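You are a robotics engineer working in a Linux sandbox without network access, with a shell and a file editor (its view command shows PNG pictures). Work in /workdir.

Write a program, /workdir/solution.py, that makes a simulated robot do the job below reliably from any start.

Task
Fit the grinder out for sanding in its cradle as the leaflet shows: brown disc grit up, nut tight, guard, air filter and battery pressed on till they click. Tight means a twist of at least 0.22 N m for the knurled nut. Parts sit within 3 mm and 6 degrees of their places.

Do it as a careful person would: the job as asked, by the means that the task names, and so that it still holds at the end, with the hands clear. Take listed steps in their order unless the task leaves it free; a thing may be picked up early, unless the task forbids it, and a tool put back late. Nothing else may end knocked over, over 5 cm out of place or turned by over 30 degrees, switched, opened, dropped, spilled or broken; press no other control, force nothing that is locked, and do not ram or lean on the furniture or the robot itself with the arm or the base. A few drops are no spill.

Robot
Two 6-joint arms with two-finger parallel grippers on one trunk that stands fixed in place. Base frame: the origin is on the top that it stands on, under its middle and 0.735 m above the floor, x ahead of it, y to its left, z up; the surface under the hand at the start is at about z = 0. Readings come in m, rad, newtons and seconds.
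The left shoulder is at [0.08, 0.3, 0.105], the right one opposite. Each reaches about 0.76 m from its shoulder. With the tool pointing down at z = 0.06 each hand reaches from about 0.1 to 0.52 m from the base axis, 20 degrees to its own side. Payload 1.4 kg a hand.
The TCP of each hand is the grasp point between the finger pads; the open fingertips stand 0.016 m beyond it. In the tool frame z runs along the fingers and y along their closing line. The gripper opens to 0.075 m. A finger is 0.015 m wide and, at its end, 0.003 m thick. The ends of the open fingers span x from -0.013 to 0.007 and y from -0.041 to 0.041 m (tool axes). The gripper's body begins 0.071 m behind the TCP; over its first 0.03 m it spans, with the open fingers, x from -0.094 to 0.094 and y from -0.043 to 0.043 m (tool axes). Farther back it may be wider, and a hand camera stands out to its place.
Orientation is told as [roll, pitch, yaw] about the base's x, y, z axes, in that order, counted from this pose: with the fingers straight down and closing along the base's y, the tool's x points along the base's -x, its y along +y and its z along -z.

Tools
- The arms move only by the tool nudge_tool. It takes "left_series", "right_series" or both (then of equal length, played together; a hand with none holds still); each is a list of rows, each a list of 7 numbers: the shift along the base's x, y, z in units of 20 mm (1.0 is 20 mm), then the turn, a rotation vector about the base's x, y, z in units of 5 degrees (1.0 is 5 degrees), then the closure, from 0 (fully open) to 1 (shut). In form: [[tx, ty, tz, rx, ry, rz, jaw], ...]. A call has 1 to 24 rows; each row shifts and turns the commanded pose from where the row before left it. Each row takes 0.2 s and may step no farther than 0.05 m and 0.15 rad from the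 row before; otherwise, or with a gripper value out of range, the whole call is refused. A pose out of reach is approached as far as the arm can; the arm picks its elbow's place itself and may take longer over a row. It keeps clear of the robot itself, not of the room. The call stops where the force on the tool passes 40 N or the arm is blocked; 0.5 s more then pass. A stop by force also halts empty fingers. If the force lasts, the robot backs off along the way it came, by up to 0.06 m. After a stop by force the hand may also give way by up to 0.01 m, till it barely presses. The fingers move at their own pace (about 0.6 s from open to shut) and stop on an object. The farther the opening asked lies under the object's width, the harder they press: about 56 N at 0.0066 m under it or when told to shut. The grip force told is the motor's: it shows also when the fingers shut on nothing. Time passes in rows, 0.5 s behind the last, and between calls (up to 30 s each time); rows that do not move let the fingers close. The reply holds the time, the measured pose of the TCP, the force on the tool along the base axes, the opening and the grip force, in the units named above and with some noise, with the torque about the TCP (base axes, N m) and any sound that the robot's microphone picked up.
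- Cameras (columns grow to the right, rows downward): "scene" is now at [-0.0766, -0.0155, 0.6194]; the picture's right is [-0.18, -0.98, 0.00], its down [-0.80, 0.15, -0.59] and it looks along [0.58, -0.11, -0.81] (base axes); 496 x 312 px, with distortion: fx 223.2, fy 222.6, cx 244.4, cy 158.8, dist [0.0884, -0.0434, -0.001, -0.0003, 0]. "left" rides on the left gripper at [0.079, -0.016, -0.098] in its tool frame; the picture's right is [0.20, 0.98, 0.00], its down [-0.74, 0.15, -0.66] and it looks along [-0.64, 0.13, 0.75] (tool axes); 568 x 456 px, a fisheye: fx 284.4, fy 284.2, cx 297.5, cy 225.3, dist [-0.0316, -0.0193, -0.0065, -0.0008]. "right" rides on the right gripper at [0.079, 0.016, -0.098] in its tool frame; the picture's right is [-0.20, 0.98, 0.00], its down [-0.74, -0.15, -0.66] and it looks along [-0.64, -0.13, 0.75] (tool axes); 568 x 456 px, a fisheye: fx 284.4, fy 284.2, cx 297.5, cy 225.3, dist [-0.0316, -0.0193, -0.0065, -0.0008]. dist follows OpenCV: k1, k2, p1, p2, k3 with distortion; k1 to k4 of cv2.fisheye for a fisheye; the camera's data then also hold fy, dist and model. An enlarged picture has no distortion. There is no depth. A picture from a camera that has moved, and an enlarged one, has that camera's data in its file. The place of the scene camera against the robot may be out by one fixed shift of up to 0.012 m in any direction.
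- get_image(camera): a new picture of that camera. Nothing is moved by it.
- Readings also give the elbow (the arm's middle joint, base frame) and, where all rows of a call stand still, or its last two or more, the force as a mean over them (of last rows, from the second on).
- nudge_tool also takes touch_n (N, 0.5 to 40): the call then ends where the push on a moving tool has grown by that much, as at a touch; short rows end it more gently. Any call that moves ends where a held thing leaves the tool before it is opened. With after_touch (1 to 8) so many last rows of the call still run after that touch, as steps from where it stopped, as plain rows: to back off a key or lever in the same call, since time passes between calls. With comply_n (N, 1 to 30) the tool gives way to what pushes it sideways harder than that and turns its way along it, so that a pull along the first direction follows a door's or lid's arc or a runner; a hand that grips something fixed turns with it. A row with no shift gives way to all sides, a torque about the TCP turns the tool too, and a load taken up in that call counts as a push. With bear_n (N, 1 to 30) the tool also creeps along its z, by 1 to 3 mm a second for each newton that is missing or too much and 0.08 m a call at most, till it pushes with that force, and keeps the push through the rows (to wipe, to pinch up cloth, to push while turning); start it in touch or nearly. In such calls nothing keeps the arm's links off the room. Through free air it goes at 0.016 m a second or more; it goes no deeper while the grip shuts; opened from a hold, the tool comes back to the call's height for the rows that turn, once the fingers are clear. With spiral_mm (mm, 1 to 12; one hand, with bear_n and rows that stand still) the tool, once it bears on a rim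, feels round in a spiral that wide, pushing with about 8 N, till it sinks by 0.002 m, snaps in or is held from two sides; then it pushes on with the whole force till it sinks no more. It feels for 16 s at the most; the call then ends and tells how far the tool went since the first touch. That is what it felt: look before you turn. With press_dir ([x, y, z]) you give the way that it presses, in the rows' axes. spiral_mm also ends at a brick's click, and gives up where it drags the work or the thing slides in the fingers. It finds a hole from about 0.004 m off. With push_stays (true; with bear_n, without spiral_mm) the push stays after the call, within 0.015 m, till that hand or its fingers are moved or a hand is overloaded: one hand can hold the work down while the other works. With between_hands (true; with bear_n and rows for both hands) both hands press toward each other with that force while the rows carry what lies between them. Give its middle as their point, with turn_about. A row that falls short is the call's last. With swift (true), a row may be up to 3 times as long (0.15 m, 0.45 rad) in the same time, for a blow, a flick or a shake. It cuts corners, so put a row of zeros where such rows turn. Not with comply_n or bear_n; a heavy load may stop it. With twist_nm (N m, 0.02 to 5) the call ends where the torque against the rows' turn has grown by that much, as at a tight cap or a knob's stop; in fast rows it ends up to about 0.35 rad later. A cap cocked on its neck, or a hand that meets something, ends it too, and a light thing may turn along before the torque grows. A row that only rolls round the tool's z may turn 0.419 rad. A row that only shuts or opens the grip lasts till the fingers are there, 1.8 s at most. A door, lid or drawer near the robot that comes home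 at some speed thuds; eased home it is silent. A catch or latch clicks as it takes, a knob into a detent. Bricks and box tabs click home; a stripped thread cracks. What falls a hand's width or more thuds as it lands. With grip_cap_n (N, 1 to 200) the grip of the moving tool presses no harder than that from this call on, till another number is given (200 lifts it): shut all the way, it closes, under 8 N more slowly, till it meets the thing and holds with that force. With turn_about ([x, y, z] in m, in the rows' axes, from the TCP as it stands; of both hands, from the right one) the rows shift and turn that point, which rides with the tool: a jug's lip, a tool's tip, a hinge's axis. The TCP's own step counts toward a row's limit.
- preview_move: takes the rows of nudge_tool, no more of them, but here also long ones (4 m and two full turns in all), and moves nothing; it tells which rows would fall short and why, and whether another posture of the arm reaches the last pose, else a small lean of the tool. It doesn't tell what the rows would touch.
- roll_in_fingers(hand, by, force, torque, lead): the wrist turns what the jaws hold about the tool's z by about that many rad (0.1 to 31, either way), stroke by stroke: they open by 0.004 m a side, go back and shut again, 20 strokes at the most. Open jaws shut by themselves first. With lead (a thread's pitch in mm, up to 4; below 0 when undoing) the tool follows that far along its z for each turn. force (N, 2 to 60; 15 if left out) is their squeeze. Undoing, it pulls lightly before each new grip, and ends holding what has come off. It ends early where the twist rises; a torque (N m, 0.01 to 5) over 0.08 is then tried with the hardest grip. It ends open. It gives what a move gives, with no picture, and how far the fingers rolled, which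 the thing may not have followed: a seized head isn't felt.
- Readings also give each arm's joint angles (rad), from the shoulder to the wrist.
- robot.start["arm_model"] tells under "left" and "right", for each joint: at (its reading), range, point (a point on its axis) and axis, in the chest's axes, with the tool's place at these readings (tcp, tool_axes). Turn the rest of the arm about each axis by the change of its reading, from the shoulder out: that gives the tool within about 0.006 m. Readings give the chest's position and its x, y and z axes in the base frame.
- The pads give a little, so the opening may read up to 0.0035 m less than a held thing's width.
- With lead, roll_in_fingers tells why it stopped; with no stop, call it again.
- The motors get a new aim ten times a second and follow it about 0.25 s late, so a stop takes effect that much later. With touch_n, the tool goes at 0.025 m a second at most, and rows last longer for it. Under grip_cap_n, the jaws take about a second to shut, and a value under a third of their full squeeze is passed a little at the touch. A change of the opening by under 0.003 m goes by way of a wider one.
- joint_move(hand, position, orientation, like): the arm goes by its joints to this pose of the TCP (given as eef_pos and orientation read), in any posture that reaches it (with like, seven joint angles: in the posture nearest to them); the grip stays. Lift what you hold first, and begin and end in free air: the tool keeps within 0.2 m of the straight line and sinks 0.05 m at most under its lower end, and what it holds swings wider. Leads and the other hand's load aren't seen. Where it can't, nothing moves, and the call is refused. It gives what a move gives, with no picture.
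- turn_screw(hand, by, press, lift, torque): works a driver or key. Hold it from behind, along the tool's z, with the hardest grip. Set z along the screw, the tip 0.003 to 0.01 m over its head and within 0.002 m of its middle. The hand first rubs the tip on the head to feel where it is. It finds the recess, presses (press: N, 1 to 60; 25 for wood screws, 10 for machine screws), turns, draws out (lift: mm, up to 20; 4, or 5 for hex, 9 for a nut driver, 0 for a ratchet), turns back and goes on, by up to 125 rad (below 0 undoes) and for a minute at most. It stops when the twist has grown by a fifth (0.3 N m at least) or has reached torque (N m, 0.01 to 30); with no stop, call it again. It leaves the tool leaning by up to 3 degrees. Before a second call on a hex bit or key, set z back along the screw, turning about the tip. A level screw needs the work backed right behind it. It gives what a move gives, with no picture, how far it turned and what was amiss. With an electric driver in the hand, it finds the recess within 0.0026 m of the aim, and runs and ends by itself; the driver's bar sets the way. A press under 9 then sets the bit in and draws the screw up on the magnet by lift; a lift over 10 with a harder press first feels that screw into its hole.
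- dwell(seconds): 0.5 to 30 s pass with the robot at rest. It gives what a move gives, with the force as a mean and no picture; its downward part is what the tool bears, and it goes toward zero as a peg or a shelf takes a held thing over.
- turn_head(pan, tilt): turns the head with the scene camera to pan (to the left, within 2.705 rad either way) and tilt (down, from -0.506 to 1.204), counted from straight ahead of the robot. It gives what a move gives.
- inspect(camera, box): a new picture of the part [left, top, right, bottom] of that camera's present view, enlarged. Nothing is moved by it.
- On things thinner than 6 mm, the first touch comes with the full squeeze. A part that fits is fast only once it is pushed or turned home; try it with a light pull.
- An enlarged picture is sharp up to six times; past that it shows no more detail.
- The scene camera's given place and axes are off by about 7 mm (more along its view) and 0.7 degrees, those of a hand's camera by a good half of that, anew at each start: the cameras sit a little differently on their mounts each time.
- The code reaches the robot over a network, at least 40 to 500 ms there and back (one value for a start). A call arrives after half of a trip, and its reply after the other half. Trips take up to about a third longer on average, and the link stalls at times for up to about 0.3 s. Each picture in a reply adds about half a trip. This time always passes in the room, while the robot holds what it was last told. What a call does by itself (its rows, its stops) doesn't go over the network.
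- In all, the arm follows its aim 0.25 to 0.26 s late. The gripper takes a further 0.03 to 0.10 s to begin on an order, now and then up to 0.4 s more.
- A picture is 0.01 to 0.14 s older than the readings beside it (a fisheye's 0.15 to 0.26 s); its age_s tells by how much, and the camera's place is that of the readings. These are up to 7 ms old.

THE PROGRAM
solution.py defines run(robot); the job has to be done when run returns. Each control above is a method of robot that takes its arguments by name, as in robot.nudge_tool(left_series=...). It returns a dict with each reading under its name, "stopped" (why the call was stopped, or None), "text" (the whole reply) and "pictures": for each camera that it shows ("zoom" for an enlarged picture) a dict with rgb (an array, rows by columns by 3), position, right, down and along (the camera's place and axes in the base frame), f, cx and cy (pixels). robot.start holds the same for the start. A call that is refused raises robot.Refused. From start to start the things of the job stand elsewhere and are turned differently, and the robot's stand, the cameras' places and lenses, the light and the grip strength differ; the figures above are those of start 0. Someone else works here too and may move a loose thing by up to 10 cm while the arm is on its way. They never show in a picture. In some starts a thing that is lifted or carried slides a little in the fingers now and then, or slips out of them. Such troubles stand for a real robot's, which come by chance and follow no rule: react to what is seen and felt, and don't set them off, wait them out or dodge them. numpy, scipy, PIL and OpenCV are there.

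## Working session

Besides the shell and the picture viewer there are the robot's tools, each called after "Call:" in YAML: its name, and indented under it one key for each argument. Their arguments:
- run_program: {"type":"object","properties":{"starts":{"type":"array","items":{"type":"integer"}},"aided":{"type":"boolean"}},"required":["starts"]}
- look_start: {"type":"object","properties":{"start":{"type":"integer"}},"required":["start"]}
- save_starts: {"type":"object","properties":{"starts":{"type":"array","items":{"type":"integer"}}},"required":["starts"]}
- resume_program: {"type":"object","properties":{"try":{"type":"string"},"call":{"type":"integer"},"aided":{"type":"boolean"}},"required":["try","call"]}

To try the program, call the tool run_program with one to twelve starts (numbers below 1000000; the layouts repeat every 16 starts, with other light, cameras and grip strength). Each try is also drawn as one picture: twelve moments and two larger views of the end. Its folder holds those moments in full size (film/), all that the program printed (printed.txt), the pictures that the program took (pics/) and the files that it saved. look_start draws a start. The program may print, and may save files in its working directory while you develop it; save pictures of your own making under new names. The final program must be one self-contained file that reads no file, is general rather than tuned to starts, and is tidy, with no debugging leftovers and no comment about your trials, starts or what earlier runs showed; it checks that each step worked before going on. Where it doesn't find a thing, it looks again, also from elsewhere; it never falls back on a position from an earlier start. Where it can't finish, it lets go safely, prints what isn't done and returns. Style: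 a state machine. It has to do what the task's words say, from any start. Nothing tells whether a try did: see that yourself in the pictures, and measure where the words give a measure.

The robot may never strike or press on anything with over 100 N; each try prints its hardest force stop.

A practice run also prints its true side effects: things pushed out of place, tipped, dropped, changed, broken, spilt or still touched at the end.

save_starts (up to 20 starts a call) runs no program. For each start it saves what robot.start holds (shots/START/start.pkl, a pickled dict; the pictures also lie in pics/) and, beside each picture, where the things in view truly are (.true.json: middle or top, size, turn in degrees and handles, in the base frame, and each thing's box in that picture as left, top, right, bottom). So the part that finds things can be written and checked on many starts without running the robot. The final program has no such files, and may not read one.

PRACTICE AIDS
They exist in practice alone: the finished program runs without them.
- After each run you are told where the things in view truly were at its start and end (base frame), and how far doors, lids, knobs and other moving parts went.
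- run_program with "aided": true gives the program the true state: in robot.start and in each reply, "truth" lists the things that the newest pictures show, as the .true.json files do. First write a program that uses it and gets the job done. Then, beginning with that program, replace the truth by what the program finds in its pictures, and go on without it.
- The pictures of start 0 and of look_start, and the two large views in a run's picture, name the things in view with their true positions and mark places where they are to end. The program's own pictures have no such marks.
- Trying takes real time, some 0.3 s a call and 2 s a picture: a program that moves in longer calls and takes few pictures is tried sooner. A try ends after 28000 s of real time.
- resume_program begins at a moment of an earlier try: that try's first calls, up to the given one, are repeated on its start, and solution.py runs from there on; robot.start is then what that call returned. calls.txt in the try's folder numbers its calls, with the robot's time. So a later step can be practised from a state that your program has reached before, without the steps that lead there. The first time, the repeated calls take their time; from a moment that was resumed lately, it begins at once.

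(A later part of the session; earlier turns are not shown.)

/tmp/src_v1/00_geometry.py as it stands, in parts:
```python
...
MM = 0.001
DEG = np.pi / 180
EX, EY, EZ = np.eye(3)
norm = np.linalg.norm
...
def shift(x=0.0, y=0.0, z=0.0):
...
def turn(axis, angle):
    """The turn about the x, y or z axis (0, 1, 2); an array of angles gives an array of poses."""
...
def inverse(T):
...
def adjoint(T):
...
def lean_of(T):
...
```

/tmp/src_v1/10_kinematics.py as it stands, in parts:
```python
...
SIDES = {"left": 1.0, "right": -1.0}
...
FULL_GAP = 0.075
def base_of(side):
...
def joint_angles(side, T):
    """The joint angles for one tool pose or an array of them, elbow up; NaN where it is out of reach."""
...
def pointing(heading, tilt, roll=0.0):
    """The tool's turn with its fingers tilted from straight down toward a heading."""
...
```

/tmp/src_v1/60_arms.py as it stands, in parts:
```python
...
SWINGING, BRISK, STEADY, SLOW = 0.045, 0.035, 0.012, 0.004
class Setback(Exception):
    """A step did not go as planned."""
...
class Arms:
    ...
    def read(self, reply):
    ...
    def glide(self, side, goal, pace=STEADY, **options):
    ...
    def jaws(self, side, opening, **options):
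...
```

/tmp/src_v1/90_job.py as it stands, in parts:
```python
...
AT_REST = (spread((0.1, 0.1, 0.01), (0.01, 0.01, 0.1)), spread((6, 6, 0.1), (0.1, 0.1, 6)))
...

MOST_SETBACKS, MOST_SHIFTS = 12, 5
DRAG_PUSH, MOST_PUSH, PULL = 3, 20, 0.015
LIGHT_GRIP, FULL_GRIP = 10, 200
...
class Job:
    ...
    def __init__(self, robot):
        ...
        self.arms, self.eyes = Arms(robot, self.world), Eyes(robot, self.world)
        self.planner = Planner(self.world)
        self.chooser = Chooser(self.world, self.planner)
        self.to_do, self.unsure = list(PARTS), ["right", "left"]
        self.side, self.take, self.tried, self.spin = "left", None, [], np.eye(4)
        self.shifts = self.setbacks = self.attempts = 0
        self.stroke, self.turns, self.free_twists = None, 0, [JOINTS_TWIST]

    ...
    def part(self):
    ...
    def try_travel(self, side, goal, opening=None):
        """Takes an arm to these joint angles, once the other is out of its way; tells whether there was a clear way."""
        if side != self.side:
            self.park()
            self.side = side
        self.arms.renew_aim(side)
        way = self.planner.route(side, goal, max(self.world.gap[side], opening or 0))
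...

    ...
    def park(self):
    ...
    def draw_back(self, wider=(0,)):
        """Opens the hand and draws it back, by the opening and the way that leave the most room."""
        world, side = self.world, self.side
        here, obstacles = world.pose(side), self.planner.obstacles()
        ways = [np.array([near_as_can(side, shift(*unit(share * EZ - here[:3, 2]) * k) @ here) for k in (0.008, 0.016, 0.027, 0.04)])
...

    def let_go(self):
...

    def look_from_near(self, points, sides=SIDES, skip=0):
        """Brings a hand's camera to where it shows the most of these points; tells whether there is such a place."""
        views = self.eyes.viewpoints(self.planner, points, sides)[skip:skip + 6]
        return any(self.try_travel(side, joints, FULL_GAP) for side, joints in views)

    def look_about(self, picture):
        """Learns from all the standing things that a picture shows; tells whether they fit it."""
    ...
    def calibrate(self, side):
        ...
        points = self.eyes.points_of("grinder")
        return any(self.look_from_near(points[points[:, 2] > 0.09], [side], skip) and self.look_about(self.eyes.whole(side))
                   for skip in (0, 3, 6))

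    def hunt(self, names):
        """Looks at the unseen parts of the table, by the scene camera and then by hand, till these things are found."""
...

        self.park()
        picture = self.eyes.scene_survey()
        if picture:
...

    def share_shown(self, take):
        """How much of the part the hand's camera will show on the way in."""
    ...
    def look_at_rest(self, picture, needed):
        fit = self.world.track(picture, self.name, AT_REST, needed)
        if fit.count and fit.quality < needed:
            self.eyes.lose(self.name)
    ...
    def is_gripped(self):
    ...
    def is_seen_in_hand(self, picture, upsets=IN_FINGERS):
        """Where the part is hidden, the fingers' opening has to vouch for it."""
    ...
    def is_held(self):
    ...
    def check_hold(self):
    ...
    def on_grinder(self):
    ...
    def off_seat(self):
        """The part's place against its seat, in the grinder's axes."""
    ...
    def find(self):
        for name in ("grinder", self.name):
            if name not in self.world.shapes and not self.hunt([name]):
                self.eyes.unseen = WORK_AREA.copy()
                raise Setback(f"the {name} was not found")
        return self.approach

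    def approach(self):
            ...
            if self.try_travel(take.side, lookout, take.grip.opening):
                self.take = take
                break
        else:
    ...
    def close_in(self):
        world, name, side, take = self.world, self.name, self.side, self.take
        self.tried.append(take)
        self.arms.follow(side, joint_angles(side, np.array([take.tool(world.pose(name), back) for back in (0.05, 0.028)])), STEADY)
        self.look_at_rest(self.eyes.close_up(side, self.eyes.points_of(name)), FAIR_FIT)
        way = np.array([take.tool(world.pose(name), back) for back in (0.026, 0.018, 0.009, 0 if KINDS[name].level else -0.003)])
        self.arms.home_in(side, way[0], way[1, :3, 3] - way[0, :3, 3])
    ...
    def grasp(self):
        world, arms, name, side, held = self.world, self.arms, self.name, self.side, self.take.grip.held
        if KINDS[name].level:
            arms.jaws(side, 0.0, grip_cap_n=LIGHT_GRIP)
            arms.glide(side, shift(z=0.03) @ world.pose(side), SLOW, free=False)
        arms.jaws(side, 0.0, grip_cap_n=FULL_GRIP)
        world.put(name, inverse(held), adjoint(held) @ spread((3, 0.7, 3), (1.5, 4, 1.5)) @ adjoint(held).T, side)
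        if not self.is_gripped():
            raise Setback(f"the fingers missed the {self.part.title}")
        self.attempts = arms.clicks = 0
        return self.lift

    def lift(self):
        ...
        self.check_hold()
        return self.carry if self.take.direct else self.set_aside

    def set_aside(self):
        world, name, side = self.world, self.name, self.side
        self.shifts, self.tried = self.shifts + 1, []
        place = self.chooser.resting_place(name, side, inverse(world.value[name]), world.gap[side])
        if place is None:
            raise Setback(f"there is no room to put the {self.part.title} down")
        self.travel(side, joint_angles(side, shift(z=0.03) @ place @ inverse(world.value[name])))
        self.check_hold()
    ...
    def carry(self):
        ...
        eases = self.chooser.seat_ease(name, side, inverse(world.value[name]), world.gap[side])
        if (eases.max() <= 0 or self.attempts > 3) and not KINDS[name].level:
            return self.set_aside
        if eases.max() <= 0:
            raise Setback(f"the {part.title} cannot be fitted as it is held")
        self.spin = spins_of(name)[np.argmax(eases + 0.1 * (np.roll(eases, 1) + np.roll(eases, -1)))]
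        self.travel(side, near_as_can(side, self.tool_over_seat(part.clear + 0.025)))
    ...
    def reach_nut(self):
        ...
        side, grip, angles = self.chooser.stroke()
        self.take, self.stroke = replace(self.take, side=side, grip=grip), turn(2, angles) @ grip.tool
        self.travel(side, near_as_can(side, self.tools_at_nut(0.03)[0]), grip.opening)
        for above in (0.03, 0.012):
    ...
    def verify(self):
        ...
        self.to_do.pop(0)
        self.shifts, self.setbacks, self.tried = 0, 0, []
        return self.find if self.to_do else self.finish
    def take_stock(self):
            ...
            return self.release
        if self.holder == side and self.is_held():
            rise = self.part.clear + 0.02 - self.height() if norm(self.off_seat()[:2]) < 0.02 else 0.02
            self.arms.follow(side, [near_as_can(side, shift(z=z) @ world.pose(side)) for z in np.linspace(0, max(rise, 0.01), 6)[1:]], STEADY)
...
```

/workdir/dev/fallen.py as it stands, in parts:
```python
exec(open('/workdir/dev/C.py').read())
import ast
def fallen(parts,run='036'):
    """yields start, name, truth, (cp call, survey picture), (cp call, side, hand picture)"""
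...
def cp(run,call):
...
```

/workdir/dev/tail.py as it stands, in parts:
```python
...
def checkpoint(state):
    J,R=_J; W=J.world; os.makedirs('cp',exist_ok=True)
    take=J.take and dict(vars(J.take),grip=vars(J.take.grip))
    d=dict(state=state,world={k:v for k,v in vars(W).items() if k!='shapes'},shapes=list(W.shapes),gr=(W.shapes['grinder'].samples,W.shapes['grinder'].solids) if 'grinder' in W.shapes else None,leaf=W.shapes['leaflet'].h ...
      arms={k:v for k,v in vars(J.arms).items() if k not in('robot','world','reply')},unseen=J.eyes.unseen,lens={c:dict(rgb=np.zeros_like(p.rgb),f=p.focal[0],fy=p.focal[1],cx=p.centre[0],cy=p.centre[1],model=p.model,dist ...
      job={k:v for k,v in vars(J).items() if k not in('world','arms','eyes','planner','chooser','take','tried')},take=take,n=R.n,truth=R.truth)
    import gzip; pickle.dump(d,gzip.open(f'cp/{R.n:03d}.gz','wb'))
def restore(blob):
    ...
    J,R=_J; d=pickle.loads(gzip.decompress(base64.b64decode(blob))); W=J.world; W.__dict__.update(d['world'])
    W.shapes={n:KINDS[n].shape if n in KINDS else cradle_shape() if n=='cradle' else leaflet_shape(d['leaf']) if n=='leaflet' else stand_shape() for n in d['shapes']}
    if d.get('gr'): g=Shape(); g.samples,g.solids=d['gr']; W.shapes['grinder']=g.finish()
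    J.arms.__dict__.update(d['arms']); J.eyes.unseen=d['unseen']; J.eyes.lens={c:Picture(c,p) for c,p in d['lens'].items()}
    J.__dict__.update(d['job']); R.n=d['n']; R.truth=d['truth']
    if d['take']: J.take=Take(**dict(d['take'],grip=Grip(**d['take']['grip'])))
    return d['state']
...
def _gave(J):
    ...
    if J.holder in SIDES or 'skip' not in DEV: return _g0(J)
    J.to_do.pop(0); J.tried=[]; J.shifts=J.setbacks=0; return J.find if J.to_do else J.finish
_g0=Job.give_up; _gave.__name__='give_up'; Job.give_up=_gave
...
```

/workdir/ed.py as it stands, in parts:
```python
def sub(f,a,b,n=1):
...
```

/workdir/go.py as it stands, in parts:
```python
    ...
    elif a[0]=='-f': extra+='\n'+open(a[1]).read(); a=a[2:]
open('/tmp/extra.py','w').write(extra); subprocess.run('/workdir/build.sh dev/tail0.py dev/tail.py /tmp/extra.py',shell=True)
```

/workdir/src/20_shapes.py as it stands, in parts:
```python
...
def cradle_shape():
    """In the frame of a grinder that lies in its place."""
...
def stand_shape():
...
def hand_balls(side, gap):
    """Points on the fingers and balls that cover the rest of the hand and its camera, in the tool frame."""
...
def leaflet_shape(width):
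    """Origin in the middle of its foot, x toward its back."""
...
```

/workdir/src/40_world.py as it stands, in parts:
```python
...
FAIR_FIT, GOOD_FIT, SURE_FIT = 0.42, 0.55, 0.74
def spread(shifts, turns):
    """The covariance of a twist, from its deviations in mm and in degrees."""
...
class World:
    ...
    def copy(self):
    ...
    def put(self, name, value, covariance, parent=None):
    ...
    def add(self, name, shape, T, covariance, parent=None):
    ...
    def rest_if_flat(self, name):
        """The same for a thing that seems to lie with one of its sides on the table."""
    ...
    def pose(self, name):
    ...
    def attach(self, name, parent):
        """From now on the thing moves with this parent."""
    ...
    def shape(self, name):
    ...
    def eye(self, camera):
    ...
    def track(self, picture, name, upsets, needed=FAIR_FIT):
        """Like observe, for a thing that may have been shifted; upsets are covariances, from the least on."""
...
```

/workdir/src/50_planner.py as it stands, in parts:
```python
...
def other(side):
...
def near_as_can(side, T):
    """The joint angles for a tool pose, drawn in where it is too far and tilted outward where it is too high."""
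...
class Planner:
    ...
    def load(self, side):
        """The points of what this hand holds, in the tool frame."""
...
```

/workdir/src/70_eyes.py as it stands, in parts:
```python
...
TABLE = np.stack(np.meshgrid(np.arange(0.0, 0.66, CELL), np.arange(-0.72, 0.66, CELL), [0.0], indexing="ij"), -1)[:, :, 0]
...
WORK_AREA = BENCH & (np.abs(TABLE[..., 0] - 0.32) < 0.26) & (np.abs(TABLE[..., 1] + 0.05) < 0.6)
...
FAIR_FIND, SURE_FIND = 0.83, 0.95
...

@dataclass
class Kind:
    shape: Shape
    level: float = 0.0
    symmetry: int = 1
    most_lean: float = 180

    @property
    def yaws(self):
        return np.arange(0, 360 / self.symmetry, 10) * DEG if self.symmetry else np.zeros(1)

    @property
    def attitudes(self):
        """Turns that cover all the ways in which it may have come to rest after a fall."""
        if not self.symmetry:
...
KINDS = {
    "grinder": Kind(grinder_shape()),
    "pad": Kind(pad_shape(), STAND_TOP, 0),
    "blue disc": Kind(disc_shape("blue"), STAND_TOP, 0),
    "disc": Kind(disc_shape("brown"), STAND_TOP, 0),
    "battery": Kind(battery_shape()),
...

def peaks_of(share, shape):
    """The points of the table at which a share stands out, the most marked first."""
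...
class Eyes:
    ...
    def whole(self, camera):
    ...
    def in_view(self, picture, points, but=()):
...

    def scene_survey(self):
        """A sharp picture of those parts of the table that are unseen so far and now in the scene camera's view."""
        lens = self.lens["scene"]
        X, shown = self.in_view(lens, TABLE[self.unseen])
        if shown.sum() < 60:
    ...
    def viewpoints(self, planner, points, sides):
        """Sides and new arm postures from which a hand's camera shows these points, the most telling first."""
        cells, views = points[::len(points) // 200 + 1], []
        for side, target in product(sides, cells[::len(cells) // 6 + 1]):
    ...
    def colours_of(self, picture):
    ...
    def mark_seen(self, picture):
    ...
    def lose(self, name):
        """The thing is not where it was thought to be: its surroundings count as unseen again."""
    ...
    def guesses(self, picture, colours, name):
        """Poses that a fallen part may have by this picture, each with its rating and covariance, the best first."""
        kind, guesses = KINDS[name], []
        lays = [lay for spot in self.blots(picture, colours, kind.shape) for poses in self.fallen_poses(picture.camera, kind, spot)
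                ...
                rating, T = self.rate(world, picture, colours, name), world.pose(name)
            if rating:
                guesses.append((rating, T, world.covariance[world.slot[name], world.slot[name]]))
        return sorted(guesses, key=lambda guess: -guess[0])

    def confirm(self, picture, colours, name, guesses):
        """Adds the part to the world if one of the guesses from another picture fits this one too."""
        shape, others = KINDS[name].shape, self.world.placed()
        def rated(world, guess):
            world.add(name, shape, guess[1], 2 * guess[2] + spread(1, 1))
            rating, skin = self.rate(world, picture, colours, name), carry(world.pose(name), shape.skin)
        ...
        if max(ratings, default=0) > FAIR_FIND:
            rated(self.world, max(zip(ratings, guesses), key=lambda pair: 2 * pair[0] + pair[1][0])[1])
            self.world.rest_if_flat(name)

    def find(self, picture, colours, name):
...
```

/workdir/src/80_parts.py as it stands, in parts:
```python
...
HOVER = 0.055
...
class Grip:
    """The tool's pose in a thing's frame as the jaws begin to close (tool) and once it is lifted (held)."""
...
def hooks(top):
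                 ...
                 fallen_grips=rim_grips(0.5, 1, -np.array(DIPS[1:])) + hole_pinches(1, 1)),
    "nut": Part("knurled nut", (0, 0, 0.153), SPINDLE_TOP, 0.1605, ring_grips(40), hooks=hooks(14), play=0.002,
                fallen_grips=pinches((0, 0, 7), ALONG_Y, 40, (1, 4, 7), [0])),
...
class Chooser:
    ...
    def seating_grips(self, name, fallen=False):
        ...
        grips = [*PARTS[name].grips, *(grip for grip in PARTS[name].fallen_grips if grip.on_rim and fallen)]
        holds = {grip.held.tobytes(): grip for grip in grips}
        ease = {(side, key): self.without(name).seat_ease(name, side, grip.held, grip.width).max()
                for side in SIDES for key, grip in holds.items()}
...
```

```bash
cd /workdir && cat > /tmp/e.py <<'E'
from ed import sub
R='80_parts.py'
sub(R,'hooks=hooks(14), play','hooks=hooks(14) + turned_over(hooks(14), 7), play')
sub(R,'''        holds = {grip.held.tobytes(): grip for grip in grips}
''','''        holds, alone = {grip.held.tobytes(): grip for grip in grips}, self.without(name)
''')
sub(R,'self.without(name).seat_ease','alone.seat_ease')
J='90_job.py'
sub(J,'''        self.planner = Planner(self.world)
        self.chooser = Chooser(self.world, self.planner)
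''','''        self.planner, self.chooser = Planner(self.world), Chooser(self.world)
''')
sub(J,'''        self.side, self.take, self.tried, self.spin = "left", None, [], np.eye(4)
''','''        self.side, self.takes, self.tried, self.spin = "left", {}, [], np.eye(4)
        self.handled = False
''')
sub(J,'''    @property
    def holder(self):''','''    @property
    def take(self):
        return self.takes[self.side]

    @property
    def holder(self):''')
sub(J,'''        if side != self.side:
            self.park()
            self.side = side
''','''        if side != self.side and self.holder != self.side:
            self.park()
        self.side = side
''')
sub(J,'''    def look_from_near(self, points, sides=SIDES, skip=0):
        """Brings a hand's camera to where it shows the most of these points; tells whether there is such a place."""
        views = self.eyes.viewpoints(self.planner, points, sides)[skip:skip + 6]
        return any(self.try_travel(side, joints, FULL_GAP) for side, joints in views)
''','''    def look_from_near(self, points, sides=SIDES):
        """Brings a hand's camera to a new place that shows the most of these points; tells whether there is one."""
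        return any(self.try_travel(side, joints, FULL_GAP) for side, joints in self.eyes.viewpoints(self.planner, points, sides)[:6])
''')
sub(J,'''        return any(self.look_from_near(points[points[:, 2] > 0.09], [side], skip) and self.look_about(self.eyes.whole(side))
                   for skip in (0, 3, 6))
''','''        return any(self.look_from_near(points[points[:, 2] > 0.09], [side]) and self.look_about(self.eyes.whole(side)) for _ in range(3))
''')
sub(J,'''    def share_shown(self, take):''','''    def seek_fallen(self):
        """Looks for the part in whatever way it may lie, till a guess from one picture is borne out by another."""
        eyes, name, guesses, aimed_at = self.eyes, self.name, [], np.full(3, np.inf)
        self.park()
        picture = eyes.scene_survey(WORK_AREA)
        for _ in range(MOST_LOOKS):
            colours = picture and eyes.colours_of(picture)
            if colours:
                if eyes.confirm(picture, colours, name, guesses):
                    return True
                guesses = eyes.guesses(picture, colours, name) + [guess for guess in guesses if norm(guess.middle - aimed_at) > 0.08]
                eyes.mark_seen(picture)
            while guesses and not self.look_from_near(guesses[0].points):
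                guesses = [guess for guess in guesses if norm(guess.middle - guesses[0].middle) > 0.03]
            if not guesses and not self.look_from_near(TABLE[eyes.unseen] + 0.005 * EZ):
                break
            aimed_at = guesses[0].middle if guesses else aimed_at
            picture = eyes.whole(self.side)
            self.look_about(picture)
        return False

    def share_shown(self, take):''')
sub(J,'''        fit = self.world.track(picture, self.name, AT_REST, needed)
''','''        if self.holder in SIDES:
            if not self.is_seen_in_hand(picture):
                raise Setback(f"the {self.part.title} is not in the other hand")
            return
        upright = adjoint(pose(0 * EZ, self.world.pose(self.name)[:3, :3].T))
        fit = self.world.track(picture, self.name, [upright @ upset @ upright.T for upset in AT_REST], needed)
''')
sub(J,'''        for name in ("grinder", self.name):
            if name not in self.world.shapes and not self.hunt([name]):
                self.eyes.unseen = WORK_AREA.copy()
                raise Setback(f"the {name} was not found")
        return self.approach
''','''        """A part that has not been handled most likely stands upright; else it may lie anyhow, or even on its seat."""
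        for name in ("grinder", self.name):
            if name not in self.world.shapes and not (self.handled and name == self.name):
                self.hunt([name])
            if name not in self.world.shapes and not (name == self.name and self.seek_fallen()):
                self.eyes.unseen = WORK_AREA.copy()
                raise Setback(f"the {name} was not found")
        off, top = self.off_seat(), self.part.release - self.part.seat[2] if self.name == "nut" else 0
        if norm(off[:2]) > 0.003 or off[2] > top + 0.003 or lean_of(self.on_grinder()) > 8 * DEG or (self.part.clicks and not self.arms.clicks):
            return self.approach
        self.world.attach(self.name, "grinder")
        return self.reach_nut if self.name == "nut" else self.verify
''')
sub(J,'''                self.take = take
                break''','''                self.takes[take.side] = take
                break''')
sub(J,'''(0.026, 0.018, 0.009, 0 if KINDS[name].level else -0.003)])''','''(0.026, 0.018, 0.009, past)])''')
sub(J,'''        self.tried.append(take)
''','''        self.tried.append(take)
        past = 0 if take.grip.on_rim or self.holder in SIDES else -0.003
''')
sub(J,'''        if KINDS[name].level:
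            arms.jaws(side, 0.0, grip_cap_n=LIGHT_GRIP)
            arms.glide(side, shift(z=0.03) @ world.pose(side), SLOW, free=False)
        arms.jaws(side, 0.0, grip_cap_n=FULL_GRIP)
        world.put(name, inverse(held), adjoint(held) @ spread((3, 0.7, 3), (1.5, 4, 1.5)) @ adjoint(held).T, side)
        if not self.is_gripped():
            raise Setback(f"the fingers missed the {self.part.title}")
        self.attempts = arms.clicks = 0
        return self.lift
''','''        giver, self.handled = self.holder in SIDES and self.holder, True
        if self.take.grip.on_rim and not giver:
            arms.jaws(side, 0.0, grip_cap_n=LIGHT_GRIP)
            arms.glide(side, shift(z=0.03) @ world.pose(side), SLOW, free=False)
        arms.jaws(side, 0.0, grip_cap_n=FULL_GRIP)
        if not self.is_gripped():
            if not giver:
                self.eyes.lose(name)
            raise Setback(f"the fingers missed the {self.part.title}")
        world.put(name, inverse(held), adjoint(held) @ spread((3, 0.7, 3), (1.5, 4, 1.5)) @ adjoint(held).T, side)
        self.attempts = arms.clicks = 0
        return self.withdraw if giver else self.lift

    def hand_over(self):
        """The other hand takes the part over in the air, by a grip that suits it better."""
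        self.shifts += 1
        for joints, take in self.chooser.meetings(self.name, self.side) if self.shifts < MOST_SHIFTS else ():
            if self.try_travel(other(take.side), joints):
                self.check_hold()
                if self.try_travel(take.side, near_as_can(take.side, take.tool(self.world.pose(self.name), HOVER)), take.grip.opening):
                    self.takes[take.side] = take
                    self.look_at_rest(self.eyes.whole(take.side), FAIR_FIT)
                    return self.close_in
        self.side = self.holder
        return self.put_down

    def withdraw(self):
        """The hand that gave the part lets go of it."""
        self.side = other(self.holder)
        self.let_go()
        self.park()
        self.side = self.holder
        self.check_hold()
        return self.carry if self.take.direct else self.set_aside

    def put_down(self):
        """Lays the part on a free spot of the table in whatever way it is held."""
        world, name, side = self.world, self.name, self.side
        points = np.vstack([self.planner.load(side), hand_balls(side, round(world.gap[side] / MM))[:, :3]])
        for spot, tilt in product(self.chooser.free_spots(name), (20, 40)):
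            tool = pointing(np.arctan2(*(spot - base_of(side)[:2])[::-1]), tilt * DEG)
            tool = shift(*spot - (tool @ world.value[name])[:2, 3], -carry(tool, points)[:, 2].min()) @ tool
            if self.try_travel(side, joint_angles(side, shift(z=0.04) @ tool)):
                self.arms.glide(side, tool, SLOW, free=False)
                self.eyes.lose(name)
                self.let_go()
                return self.find if self.setbacks <= MOST_SETBACKS else self.give_up
        raise Setback(f"there is no room to put the {self.part.title} down")
''')
sub(J,'''        place = self.chooser.resting_place(name, side, inverse(world.value[name]), world.gap[side])
        if place is None:
            raise Setback(f"there is no room to put the {self.part.title} down")
''','''        place = None if KINDS[name].level else self.chooser.resting_place(name, side, inverse(world.value[name]), world.gap[side])
        if place is None:
            return self.hand_over if self.setbacks <= MOST_SETBACKS else self.put_down
''')
sub(J,'''        if (eases.max() <= 0 or self.attempts > 3) and not KINDS[name].level:
            return self.set_aside
        if eases.max() <= 0:
            raise Setback(f"the {part.title} cannot be fitted as it is held")
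''','''        if eases.max() <= 0 or self.attempts > 3:
            return self.set_aside
''')
sub(J,'''        self.take, self.stroke = replace(self.take, side=side, grip=grip), turn(2, angles) @ grip.tool
''','''        self.takes[side], self.stroke = Take(side, grip, np.eye(4), -EZ, 1, True), turn(2, angles) @ grip.tool
''')
sub(J,'self.shifts, self.setbacks, self.tried = 0, 0, []','self.shifts, self.setbacks, self.tried, self.handled = 0, 0, [], False')
sub(J,'''        world, side = self.world, self.side
        if self.holder == side and self.part.clicks''','''        if self.holder == other(self.side):
            self.let_go()
            self.park()
            self.side = self.holder
        world, side = self.world, self.side
        if self.holder == side and self.part.clicks''')
sub(J,'''        if self.holder == side and self.is_held():
''','''        held = self.holder == side and self.is_held()
        if held or (self.holder == side and world.gap[side] > 0.003 and self.is_gripped()):
''')
sub(J,'''STEADY)
            return self.carry if self.take.direct else self.set_aside
''','''STEADY)
            return self.put_down if not held else self.carry if self.take.direct else self.set_aside
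''')
sub(J,'MOST_SETBACKS, MOST_SHIFTS = 12, 5','MOST_SETBACKS, MOST_SHIFTS, MOST_LOOKS = 12, 9, 8')
Y='70_eyes.py'
sub(Y,'''    def scene_survey(self):
        """A sharp picture of those parts of the table that are unseen so far and now in the scene camera's view."""
        lens = self.lens["scene"]
        X, shown = self.in_view(lens, TABLE[self.unseen])''','''    def scene_survey(self, cells):
        """A sharp picture of those of these cells of the table that are now in the scene camera's view."""
        lens = self.lens["scene"]
        X, shown = self.in_view(lens, TABLE[cells])''')
sub(J,'self.eyes.scene_survey()','self.eyes.scene_survey(self.eyes.unseen)')
sub(Y,'''def peaks_of(''','''@dataclass
class Guess:
    """A pose that a fallen part may have, by one picture."""
    rating: float
    pose: np.ndarray
    covariance: np.ndarray
    points: np.ndarray

    @property
    def middle(self):
        return self.points.mean(0)


def peaks_of(''')
sub(Y,'''        """Poses that a fallen part may have by this picture, each with its rating and covariance, the best first."""
''','')
sub(Y,'''            if rating:
                guesses.append((rating, T, world.covariance[world.slot[name], world.slot[name]]))
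        return sorted(guesses, key=lambda guess: -guess[0])''','''            if rating > FAIR_FIND:
                guesses.append(Guess(rating, T, world.covariance[world.slot[name], world.slot[name]], carry(T, kind.shape.skin)))
        return sorted(guesses, key=lambda guess: -guess.rating)''')
sub(Y,'''fits this one too."""''','''fits this one too; tells whether one does."""''')
sub(Y,'world.add(name, shape, guess[1], 2 * guess[2] + spread(1, 1))','world.add(name, shape, guess.pose, 2 * guess.covariance + spread(1, 1))')
sub(Y,'''2 * pair[0] + pair[1][0])[1])
            self.world.rest_if_flat(name)
''','''2 * pair[0] + pair[1].rating)[1])
            self.world.rest_if_flat(name)
        return name in self.world.shapes
''')
sub(Y,'''        cells, views = points[::len(points) // 200 + 1], []''','''        cells, views = points[::len(points) // 200 + 1], []''')
import re
t=open('dev/tail.py').read()
t=t.replace("take=J.take and dict(vars(J.take),grip=vars(J.take.grip))","takes={s:dict(vars(t),grip=vars(t.grip)) for s,t in J.takes.items()}").replace("'chooser','take','tried')},take=take","'chooser','takes','tried')},takes=takes")
t=t.replace("    if d['take']: J.take=Take(**dict(d['take'],grip=Grip(**d['take']['grip'])))","    J.takes={s:Take(**dict(t,grip=Grip(**t['grip']))) for s,t in d.get('takes',{J.side:d.get('take')}).items() if t}")
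t=t.replace("W.shapes={n:KINDS[n].shape if n in KINDS else cradle_shape() if n=='cradle' else leaflet_shape(d['leaf']) if n=='leaflet' else stand_shape() for n in d['shapes']}","W.shapes={n:KINDS[n].shape if n in KINDS else cradle_shape() if n=='cradle' else leaflet_shape(d['leaf']) if n=='leaflet' else stand_shape() for n in d['shapes'] if 'lump' not in n}")
t=t.replace("g.samples,g.solids=d['gr'];","g.samples,g.solids=d['gr']; g.patches=KINDS['grinder'].shape.patches;")
t=t.replace("J.to_do.pop(0); J.tried=[]; J.shifts=J.setbacks=0;","J.to_do.pop(0); J.tried=[]; J.shifts=J.setbacks=0; J.handled=False;")
open('dev/tail.py','w').write(t)
t=open('dev/C.py').read()
t=t.replace("    if d['take']: J.take=Take(**dict(d['take'],grip=Grip(**d['take']['grip'])))","    J.takes={s:Take(**dict(t,grip=Grip(**t['grip']))) for s,t in d.get('takes',{J.side:d.get('take')}).items() if t}").replace("g.samples,g.solids=d['gr'];","g.samples,g.solids=d['gr']; g.patches=KINDS['grinder'].shape.patches;")
open('dev/C.py','w').write(t)
E
PYTHONPATH=. python3 /tmp/e.py
cat > /tmp/v.py <<'E'
exec(open('/workdir/dev/fallen.py').read())
np.set_printoptions(precision=0)
parts=sys.argv[1].split(','); only=sys.argv[2].split(',') if len(sys.argv)>2 else None; ims=[]
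def err(name,T,t):
    return f"{(carry(T,KINDS[name].shape.middle[None])[0]-t['centre'])*1000} lean {lean_of(T)/DEG:.0f}"
os.makedirs('/tmp/found',exist_ok=True)
for run,name,t,(c,pic),near in fallen(parts):
    if only and run[-2:] not in only: continue
    t0=time.time(); J=cp(run,c); G=J.eyes.guesses(pic,J.eyes.colours_of(pic),name); o=f"{run[-2:]} {name} true {t['tilt']}: "+(f"{len(G)} {G[0].rating:.2f} {err(name,G[0].pose,t)}" if G else 'none')+f" ({time.time()-t0:.0f}s)"
    if near:
        J=cp(run,near[0]); P=near[2]; J.look_about(P); col=J.eyes.colours_of(P); J.eyes.confirm(P,col,name,G)
        if name in J.world.shapes: o+=f" => {err(name,J.world.pose(name),t)}"; pickle.dump((near[0],J.world.pose(name)),open(f'/tmp/found/{run}_{name}','wb'))
        else:
            G=J.eyes.guesses(P,col,name); o+=" | near "+(f"{len(G)} {G[0].rating:.2f} {err(name,G[0].pose,t)}" if G else 'none')
    print(o,flush=True)
E
export OMP_NUM_THREADS=1 OPENBLAS_NUM_THREADS=1; (python3 /tmp/v.py pad,nut > /tmp/o1 2>&1 &  python3 /tmp/v.py disc,filter > /tmp/o2 2>&1; wait); sort -k2,2 -s /tmp/o1 /tmp/o2 | sed -e 's/  */ /g'
```

```text
33 disc true 5: 12 1.16 [-140. 108. 20.] lean 167 (13s) => [-140. 109. 17.] lean 167
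44 disc true 48: 3 0.95 [ 120. 35. -110.] lean 64 (8s) | near 7 0.91 [ 84. -10. -43.] lean 75
45 disc true 171: 9 1.16 [-0. -1. 2.] lean 171 (12s) => [2. 1. 1.] lean 171
47 disc true 5: 2 1.12 [-7. 9. -2.] lean 72 (9s) => [-5. 10. 1.] lean 4
48 disc true 10: 7 1.16 [44. -4. 60.] lean 45 (11s) => [ 9. -2. -3.] lean 9
49 disc true 38: 3 1.10 [-23. -7. 22.] lean 81 (7s) => [ 1. -0. -1.] lean 38
51 disc true 39: 7 1.13 [-5. -4. 3.] lean 40 (10s) => [-3. -4. 0.] lean 39
52 disc true 11: 6 1.14 [23. 16. 53.] lean 46 (9s) | near 3 1.12 [-10. -7. -1.] lean 10
53 disc true 44: 4 0.94 [ 2. 18. -9.] lean 47 (9s) => [-5. 14. -0.] lean 44
54 disc true 28: 7 1.09 [ 74. -242. -32.] lean 136 (10s) => [-7. 5. -5.] lean 27
33 filter true 0: 3 1.16 [-1. 1. 7.] lean 1 (6s) => [ 1. -2. -0.] lean 0
44 filter true 0: 3 1.11 [2. 2. 6.] lean 1 (5s) => [ 9. -2. -0.] lean 0
45 filter true 0: 5 1.08 [ 2. -0. 1.] lean 2 (9s) => [ 3. 1. -0.] lean 0
47 filter true 180: 3 0.98 [-13. 18. 37.] lean 179 (5s) => [ 0. -0. 1.] lean 95
49 filter true 180: 4 1.09 [-3. 0. 8.] lean 179 (6s) => [ 1. -1. -0.] lean 180
51 filter true 180: 8 1.14 [-9. -2. 10.] lean 179 (6s) => [-5. -4. -0.] lean 180
52 filter true 0: 3 1.10 [-8. -8. -6.] lean 1 (6s) => [-13. -5. -0.] lean 0
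53 filter true 180: 2 0.98 [ -6. 25. -18.] lean 177 (5s) => [-13. 16. -9.] lean 176
54 filter true 180: 5 1.07 [ -9. 4. -26.] lean 80 (9s) => [-10. 1. -0.] lean 180
33 nut true 90: 7 1.07 [ 8. -4. -14.] lean 90 (5s) => [ 1. -3. -3.] lean 89
44 nut true 0: 8 1.04 [ 7. -0. -1.] lean 13 (5s) => [ 7. 1. -1.] lean 5
45 nut true 0: 4 0.98 [ 13. -4. -13.] lean 177 (5s) => [ 5. -0. -0.] lean 180
47 nut true 0: 6 1.12 [ 15. -5. -16.] lean 2 (5s) => [ 5. 5. -0.] lean 0
49 nut true 90: 5 1.08 [ 17. -8. -19.] lean 92 (5s) => [ 5. -3. -3.] lean 92
51 nut true 0: 4 0.99 [-15. -5. 11.] lean 8 (5s) => [-0. -6. -5.] lean 8
52 nut true 0: 4 1.08 [-10. -6. -4.] lean 2 (5s) => [-13. -5. -0.] lean 0
53 nut true 151: none (4s) | near 8 1.06 [-1. 10. 0.] lean 29
54 nut true 0: 4 1.08 [-13. 3. 4.] lean 3 (4s) => [-12. 1. -0.] lean 0
33 pad true 175: 1 0.90 [-342. -313. 62.] lean 163 (11s) | near none
44 pad true 57: 4 1.16 [ 3. 2. -1.] lean 57 (13s) => [5. 0. 1.] lean 57
45 pad true 77: 2 1.16 [2. 0. 2.] lean 76 (12s) | near none
46 pad true 11: 5 1.14 [ 7. -6. -3.] lean 11 (13s) => [ 5. -5. 1.] lean 11
47 pad true 169: 8 0.93 [-6. 7. 3.] lean 162 (13s) => [-5. 6. 1.] lean 171
48 pad true 0: 5 1.16 [ 8. -3. 2.] lean 1 (14s) => [10. -3. -0.] lean 0
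49 pad true 135: 5 0.99 [ 3. -4. 2.] lean 138 (14s) => [ 3. -1. 0.] lean 136
50 pad true 176: 1 0.90 [-368. -187. 6.] lean 164 (13s) | near 3 0.96 [-2. 4. 1.] lean 173
51 pad true 180: 4 1.02 [-6. -3. 5.] lean 175 (11s) => [-5. -3. 2.] lean 175
52 pad true 180: 3 1.06 [-12. -3. 4.] lean 179 (9s) => [-9. -3. 0.] lean 180
53 pad true 108: 5 1.09 [-3. -1. -4.] lean 72 (13s) | near none
54 pad true 111: none (13s) | near 2 0.86 [ 14. -8. -28.] lean 112
```

```bash
cd /workdir && ls && wc -l src/*.py && cat go.py && cat build.sh && cat dev/tail.py
```

```text
__pycache__
b.sh
build.sh
dev
ed.py
f.sh
go.py
mont.py
p.sh
pics
q.sh
runs
s.sh
shots
solution.py
src
start0
    99 src/00_geometry.py
    79 src/10_kinematics.py
   373 src/20_shapes.py
   190 src/30_vision.py
   221 src/40_world.py
   166 src/50_planner.py
   155 src/60_arms.py
   346 src/70_eyes.py
   353 src/80_parts.py
   566 src/90_job.py
  2548 total
#!/usr/bin/env python3
"""go.py [-r run call] [-c 'python code appended'] [-f file]: builds the development solution.py"""
import sys,glob,base64,subprocess
a=sys.argv[1:]; extra=''
while a:
    if a[0]=='-r':
        d=glob.glob(f'/workdir/runs/{a[1]}*')[0]; f=f'{d}/cp/{int(a[2]):03d}.gz'; extra+=f"\nDEV['resume']={base64.b64encode(open(f,'rb').read())!r}\n"; print(d); a=a[3:]
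    elif a[0]=='-c': extra+='\n'+a[1]+'\n'; a=a[2:]
    elif a[0]=='-f': extra+='\n'+open(a[1]).read(); a=a[2:]
open('/tmp/extra.py','w').write(extra); subprocess.run('/workdir/build.sh dev/tail0.py dev/tail.py /tmp/extra.py',shell=True)
#!/bin/sh
# usage: build.sh [extra dev files appended]
cd /workdir; cat src/*.py "$@" > solution.py; python3 -m py_compile solution.py
TN={'guard':'black guard','flange':'steel flange','nut':'knurled nut','pad':'red backing pad','disc':'brown sanding disc','blue disc':'blue sanding disc','filter':'orange air filter','battery':'battery pack','grinder':'cordless grinder'}
DEV={'stop':None,'resume':None,'only':None,'script':None}
_J=[None,None]; _T0=time.time()
_LOG=open('dev.txt','w')
def say(*a): print(f"[{_J[1].n:3d} {time.time()-_T0:4.0f}s]",*a,flush=True,file=_LOG)
def _overlay(W,pic,name,q):
    if not hasattr(pic,'im'): pic.im=pic.rgb.copy(); pic.n=_J[1].n; pic.k=0
    T=W.relative(name,pic.camera+' camera')[0]
    u=pic.edges_of(W.shape(name),T,W.hider(W.eye(pic.camera),(name,),pic.camera))[0]
    for p in u: cv2.circle(pic.im,tuple(int(round(v*16)) for v in p),10,(0,255,0) if q>=FAIR_FIT else (255,0,255),-1,cv2.LINE_AA,4)
    pic.k+=1; cv2.putText(pic.im,f"{pic.n} {name} {q:.2f}",(3,13*pic.k),0,0.45,(255,255,0),1)
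    os.makedirs('ov',exist_ok=True); cv2.imwrite(f"ov/{pic.n:03d}.jpg",pic.im[...,::-1])
def _wrap_fit(m):
    f0=getattr(World,m)
    def f(W,pic,name,*a,**k):
        if W is not _J[0].world: return f0(W,pic,name,*a,**k)
        c=pic.camera+' camera'; before=W.relative(name,c)[0]; fit=f0(W,pic,name,*a,**k); d=to_twist(inverse(before)@W.relative(name,c)[0])
        say(f"    {m} {pic.camera} {name} q{fit.quality:.2f} n{fit.count} d",d[:3]*1000,d[3:]/DEG); _overlay(W,pic,name,fit.quality)
        return fit
    setattr(World,m,f)
for _m in('observe','track'): _wrap_fit(_m)
def status():
    J,R=_J; o=''
    if J.to_do and J.name in J.world.shapes and 'grinder' in J.world.shapes:
        T,H=J.world.relative(J.name,'grinder'); sd=np.sqrt(np.diag(H@J.world.covariance@H.T))
        if norm(J.off_seat()[:2])<0.03: o+=f" off {J.off_seat()*1000} sd {sd[:3]*1000} lean {lean_of(T)/DEG:.1f} yaw {yaw_of(T)/DEG:.1f}"
    if J.to_do:
        t=R.truth.get(TN[J.name])
        if t: o+=f" TRUE {np.array(t['centre'])*1000} z{t['foot_top_z'][0]*1000:.0f} tilt {t['tilt']} yaw {t['yaw']}"
    return o+f" gap {J.world.gap[J.side]*1000:.1f} F {np.array(J.arms.reply[J.side+'_force'])}"
def _wrap(cls,m,show):
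    f0=getattr(cls,m)
    def f(s,*a,**k):
        r=f0(s,*a,**k); show(s,a,k,r); return r
    f.__name__=m
    setattr(cls,m,f)
_wrap(Job,'look_at_seat',lambda s,a,k,r: say('  seat',status()))
_wrap(Job,'verify',lambda s,a,k,r: say('  verified'))
def _played(s,a,k,r):
    txt=[l for l in s.reply['text'].split('\n') if not l.startswith(('left_','right_','clock','chest','head','left joints','right joints'))]
    if r or txt: say('  PLAY',r,txt)
_wrap(Arms,'play',_played)
def checkpoint(state):
    J,R=_J; W=J.world; os.makedirs('cp',exist_ok=True)
    takes={s:dict(vars(t),grip=vars(t.grip)) for s,t in J.takes.items()}
    d=dict(state=state,world={k:v for k,v in vars(W).items() if k!='shapes'},shapes=list(W.shapes),gr=(W.shapes['grinder'].samples,W.shapes['grinder'].solids) if 'grinder' in W.shapes else None,leaf=W.shapes['leaflet'].high[1]*2000 if 'leaflet' in W.shapes else 0,
      arms={k:v for k,v in vars(J.arms).items() if k not in('robot','world','reply')},unseen=J.eyes.unseen,lens={c:dict(rgb=np.zeros_like(p.rgb),f=p.focal[0],fy=p.focal[1],cx=p.centre[0],cy=p.centre[1],model=p.model,dist=p.dist) for c,p in J.eyes.lens.items()},
      job={k:v for k,v in vars(J).items() if k not in('world','arms','eyes','planner','chooser','takes','tried')},takes=takes,n=R.n,truth=R.truth)
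    import gzip; pickle.dump(d,gzip.open(f'cp/{R.n:03d}.gz','wb'))
def restore(blob):
    import gzip,base64
    J,R=_J; d=pickle.loads(gzip.decompress(base64.b64decode(blob))); W=J.world; W.__dict__.update(d['world'])
    W.shapes={n:KINDS[n].shape if n in KINDS else cradle_shape() if n=='cradle' else leaflet_shape(d['leaf']) if n=='leaflet' else stand_shape() for n in d['shapes'] if 'lump' not in n}
    if d.get('gr'): g=Shape(); g.samples,g.solids=d['gr']; g.patches=KINDS['grinder'].shape.patches; W.shapes['grinder']=g.finish()
    J.arms.__dict__.update(d['arms']); J.eyes.unseen=d['unseen']; J.eyes.lens={c:Picture(c,p) for c,p in d['lens'].items()}
    J.__dict__.update(d['job']); R.n=d['n']; R.truth=d['truth']
    J.takes={s:Take(**dict(t,grip=Grip(**t['grip']))) for s,t in d.get('takes',{J.side:d.get('take')}).items() if t}
    return d['state']
def run(robot):
    R=Logged(robot); 
    if DEV['resume']:
        class A0: start=dict(robot.start)
        if 'left_eef_pos' not in robot.start: R.start=dict({s+k:v for s in SIDES for k,v in(('_eef_pos',[.4,0,.1]),('_orientation',[0,0,0]),('_finger_gap',0.07),('_force',[0,0,0]))},text='')
    J=Job(R); _J[:]=J,R
    if DEV['only']: J.to_do=list(DEV['only'])
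    state=getattr(J,restore(DEV['resume'])) if DEV['resume'] else J.survey
    try:
        if DEV['script']: state=DEV['script'](J,state)
        while state:
            checkpoint(state.__name__)
            say('==',state.__name__,J.to_do[:1],J.side,status() if J.to_do else '')
            if DEV['stop'] and DEV['stop'](J,state.__name__): break
            try: state=state()
            except Setback as e: say('SETBACK',e); state=J.recover(e)
    except Exception: say('Traceback',traceback.format_exc()); raise
    finally: R.save()
_wrap(Job,'is_on_seat',lambda s,a,k,r: say('  on_seat',a,r,status()))
_wrap(Job,'twist',lambda s,a,k,r: say(f"  twist {r:.2f} raw {s.arms.reply[s.side+'_wrist_torque'][2]:.2f} hand",(inverse(s.world.pose('grinder'))@s.world.pose(s.side)@inverse(s.take.grip.tool))[:3,3]*1000,status()))
_wrap(Job,'close_in',lambda s,a,k,r: say('  take',s.side,'direct' if s.take.direct else 'shift',f'{s.take.score:.2f} miss',(inverse(s.take.tool(s.world.pose(s.name)))@s.world.pose(s.side))[:3,3]*1000))
_wrap(Arms,'settle',lambda s,a,k,r: say('  settle miss',(s.world.pose(a[0])-a[1])[:3,3]*1000))
def _lost(J,s):
    if J.setbacks>=DEV.get("setbacks",99): J.setbacks=MOST_SETBACKS
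    J.nf=getattr(J,'nf',0)+1 if s=='take_stock' and J.name not in J.world.shapes else getattr(J,'nf',0) if s=='find' else 0
    return J.nf>3
DEV['stop']=_lost
def _gave(J):
    say('GIVE UP',J.name)
    if J.holder in SIDES or 'skip' not in DEV: return _g0(J)
    J.to_do.pop(0); J.tried=[]; J.shifts=J.setbacks=0; J.handled=False; return J.find if J.to_do else J.finish
_g0=Job.give_up; _gave.__name__='give_up'; Job.give_up=_gave
def _screw(J):
    if J.turns>DEV.get('turns',99): J.let_go(); J.to_do.pop(0); J.tried=[]; J.shifts=J.setbacks=0; J.handled=False; return J.find
    return _s0(J)
_s0=Job.screw; _screw.__name__='screw'; Job.screw=_screw
_wrap(Arms,'renew_aim',lambda s,a,k,r: 'joint_move'==_J[1].log[-1][0] and say('  renewed',_J[1].log[-1][1],s.reply['text'].split('\n')[-1],s.reply[a[0]+'_eef_pos'],s.reply[a[0]+'_orientation']))
_oa=World.observe_all
def _observe_all(W,pic,names):
    c=pic.camera+' camera'; before=W.eye(pic.camera); r=_oa(W,pic,names); d=to_twist(inverse(before)@W.eye(pic.camera))
    if W is _J[0].world:
        qs=[W.copy().fit(pic,n)[0] for n in names]; say(f"    about {pic.camera} {r}",' '.join(f"{n}:{q.quality:.2f}/{q.count}" for n,q in zip(names,qs)),'d',d[:3]*1000,d[3:]/DEG)
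        for n,q in zip(names,qs): _overlay(W,pic,n,q.quality)
    return r
World.observe_all=_observe_all
# forced drops: DEV['drop']={part: rows after the grasp}
_play1=Arms.play
def _play(s,side,aims,openings=None,**o):
    J=_J[0]; D=DEV.get('drop') or {}
    if J.to_do and J.name in D and J.holder==side and len(aims)>1 and 'fell' not in o:
        k=D[J.name]
        if k>=len(aims): D[J.name]-=len(aims)
        else:
            del D[J.name]; aims=list(aims)[:k+2]; wide=min(J.world.gap[side]+0.03,FULL_GAP)
            _play1(s,side,aims,[0.0]*(len(aims)-2)+[wide]*2); _play1(s,side,[s.aim[side]]*3,FULL_GAP); _play1(s,side,[s.aim[side]],0.0)
            say('DROPPED',J.name,J.world.pose(side)[:3,3]*1000); return 'the held thing left the tool'
    return _play1(s,side,aims,openings,**o)
Arms.play=_play
def random_drops(J,parts,low=7,high=26):
    r=np.random.default_rng(int(J.arms.robot.start['pictures']['scene']['rgb'].sum())); DEV['drop']={p:int(r.integers(low,high)) for p in parts}; say('drops',DEV['drop'])
```

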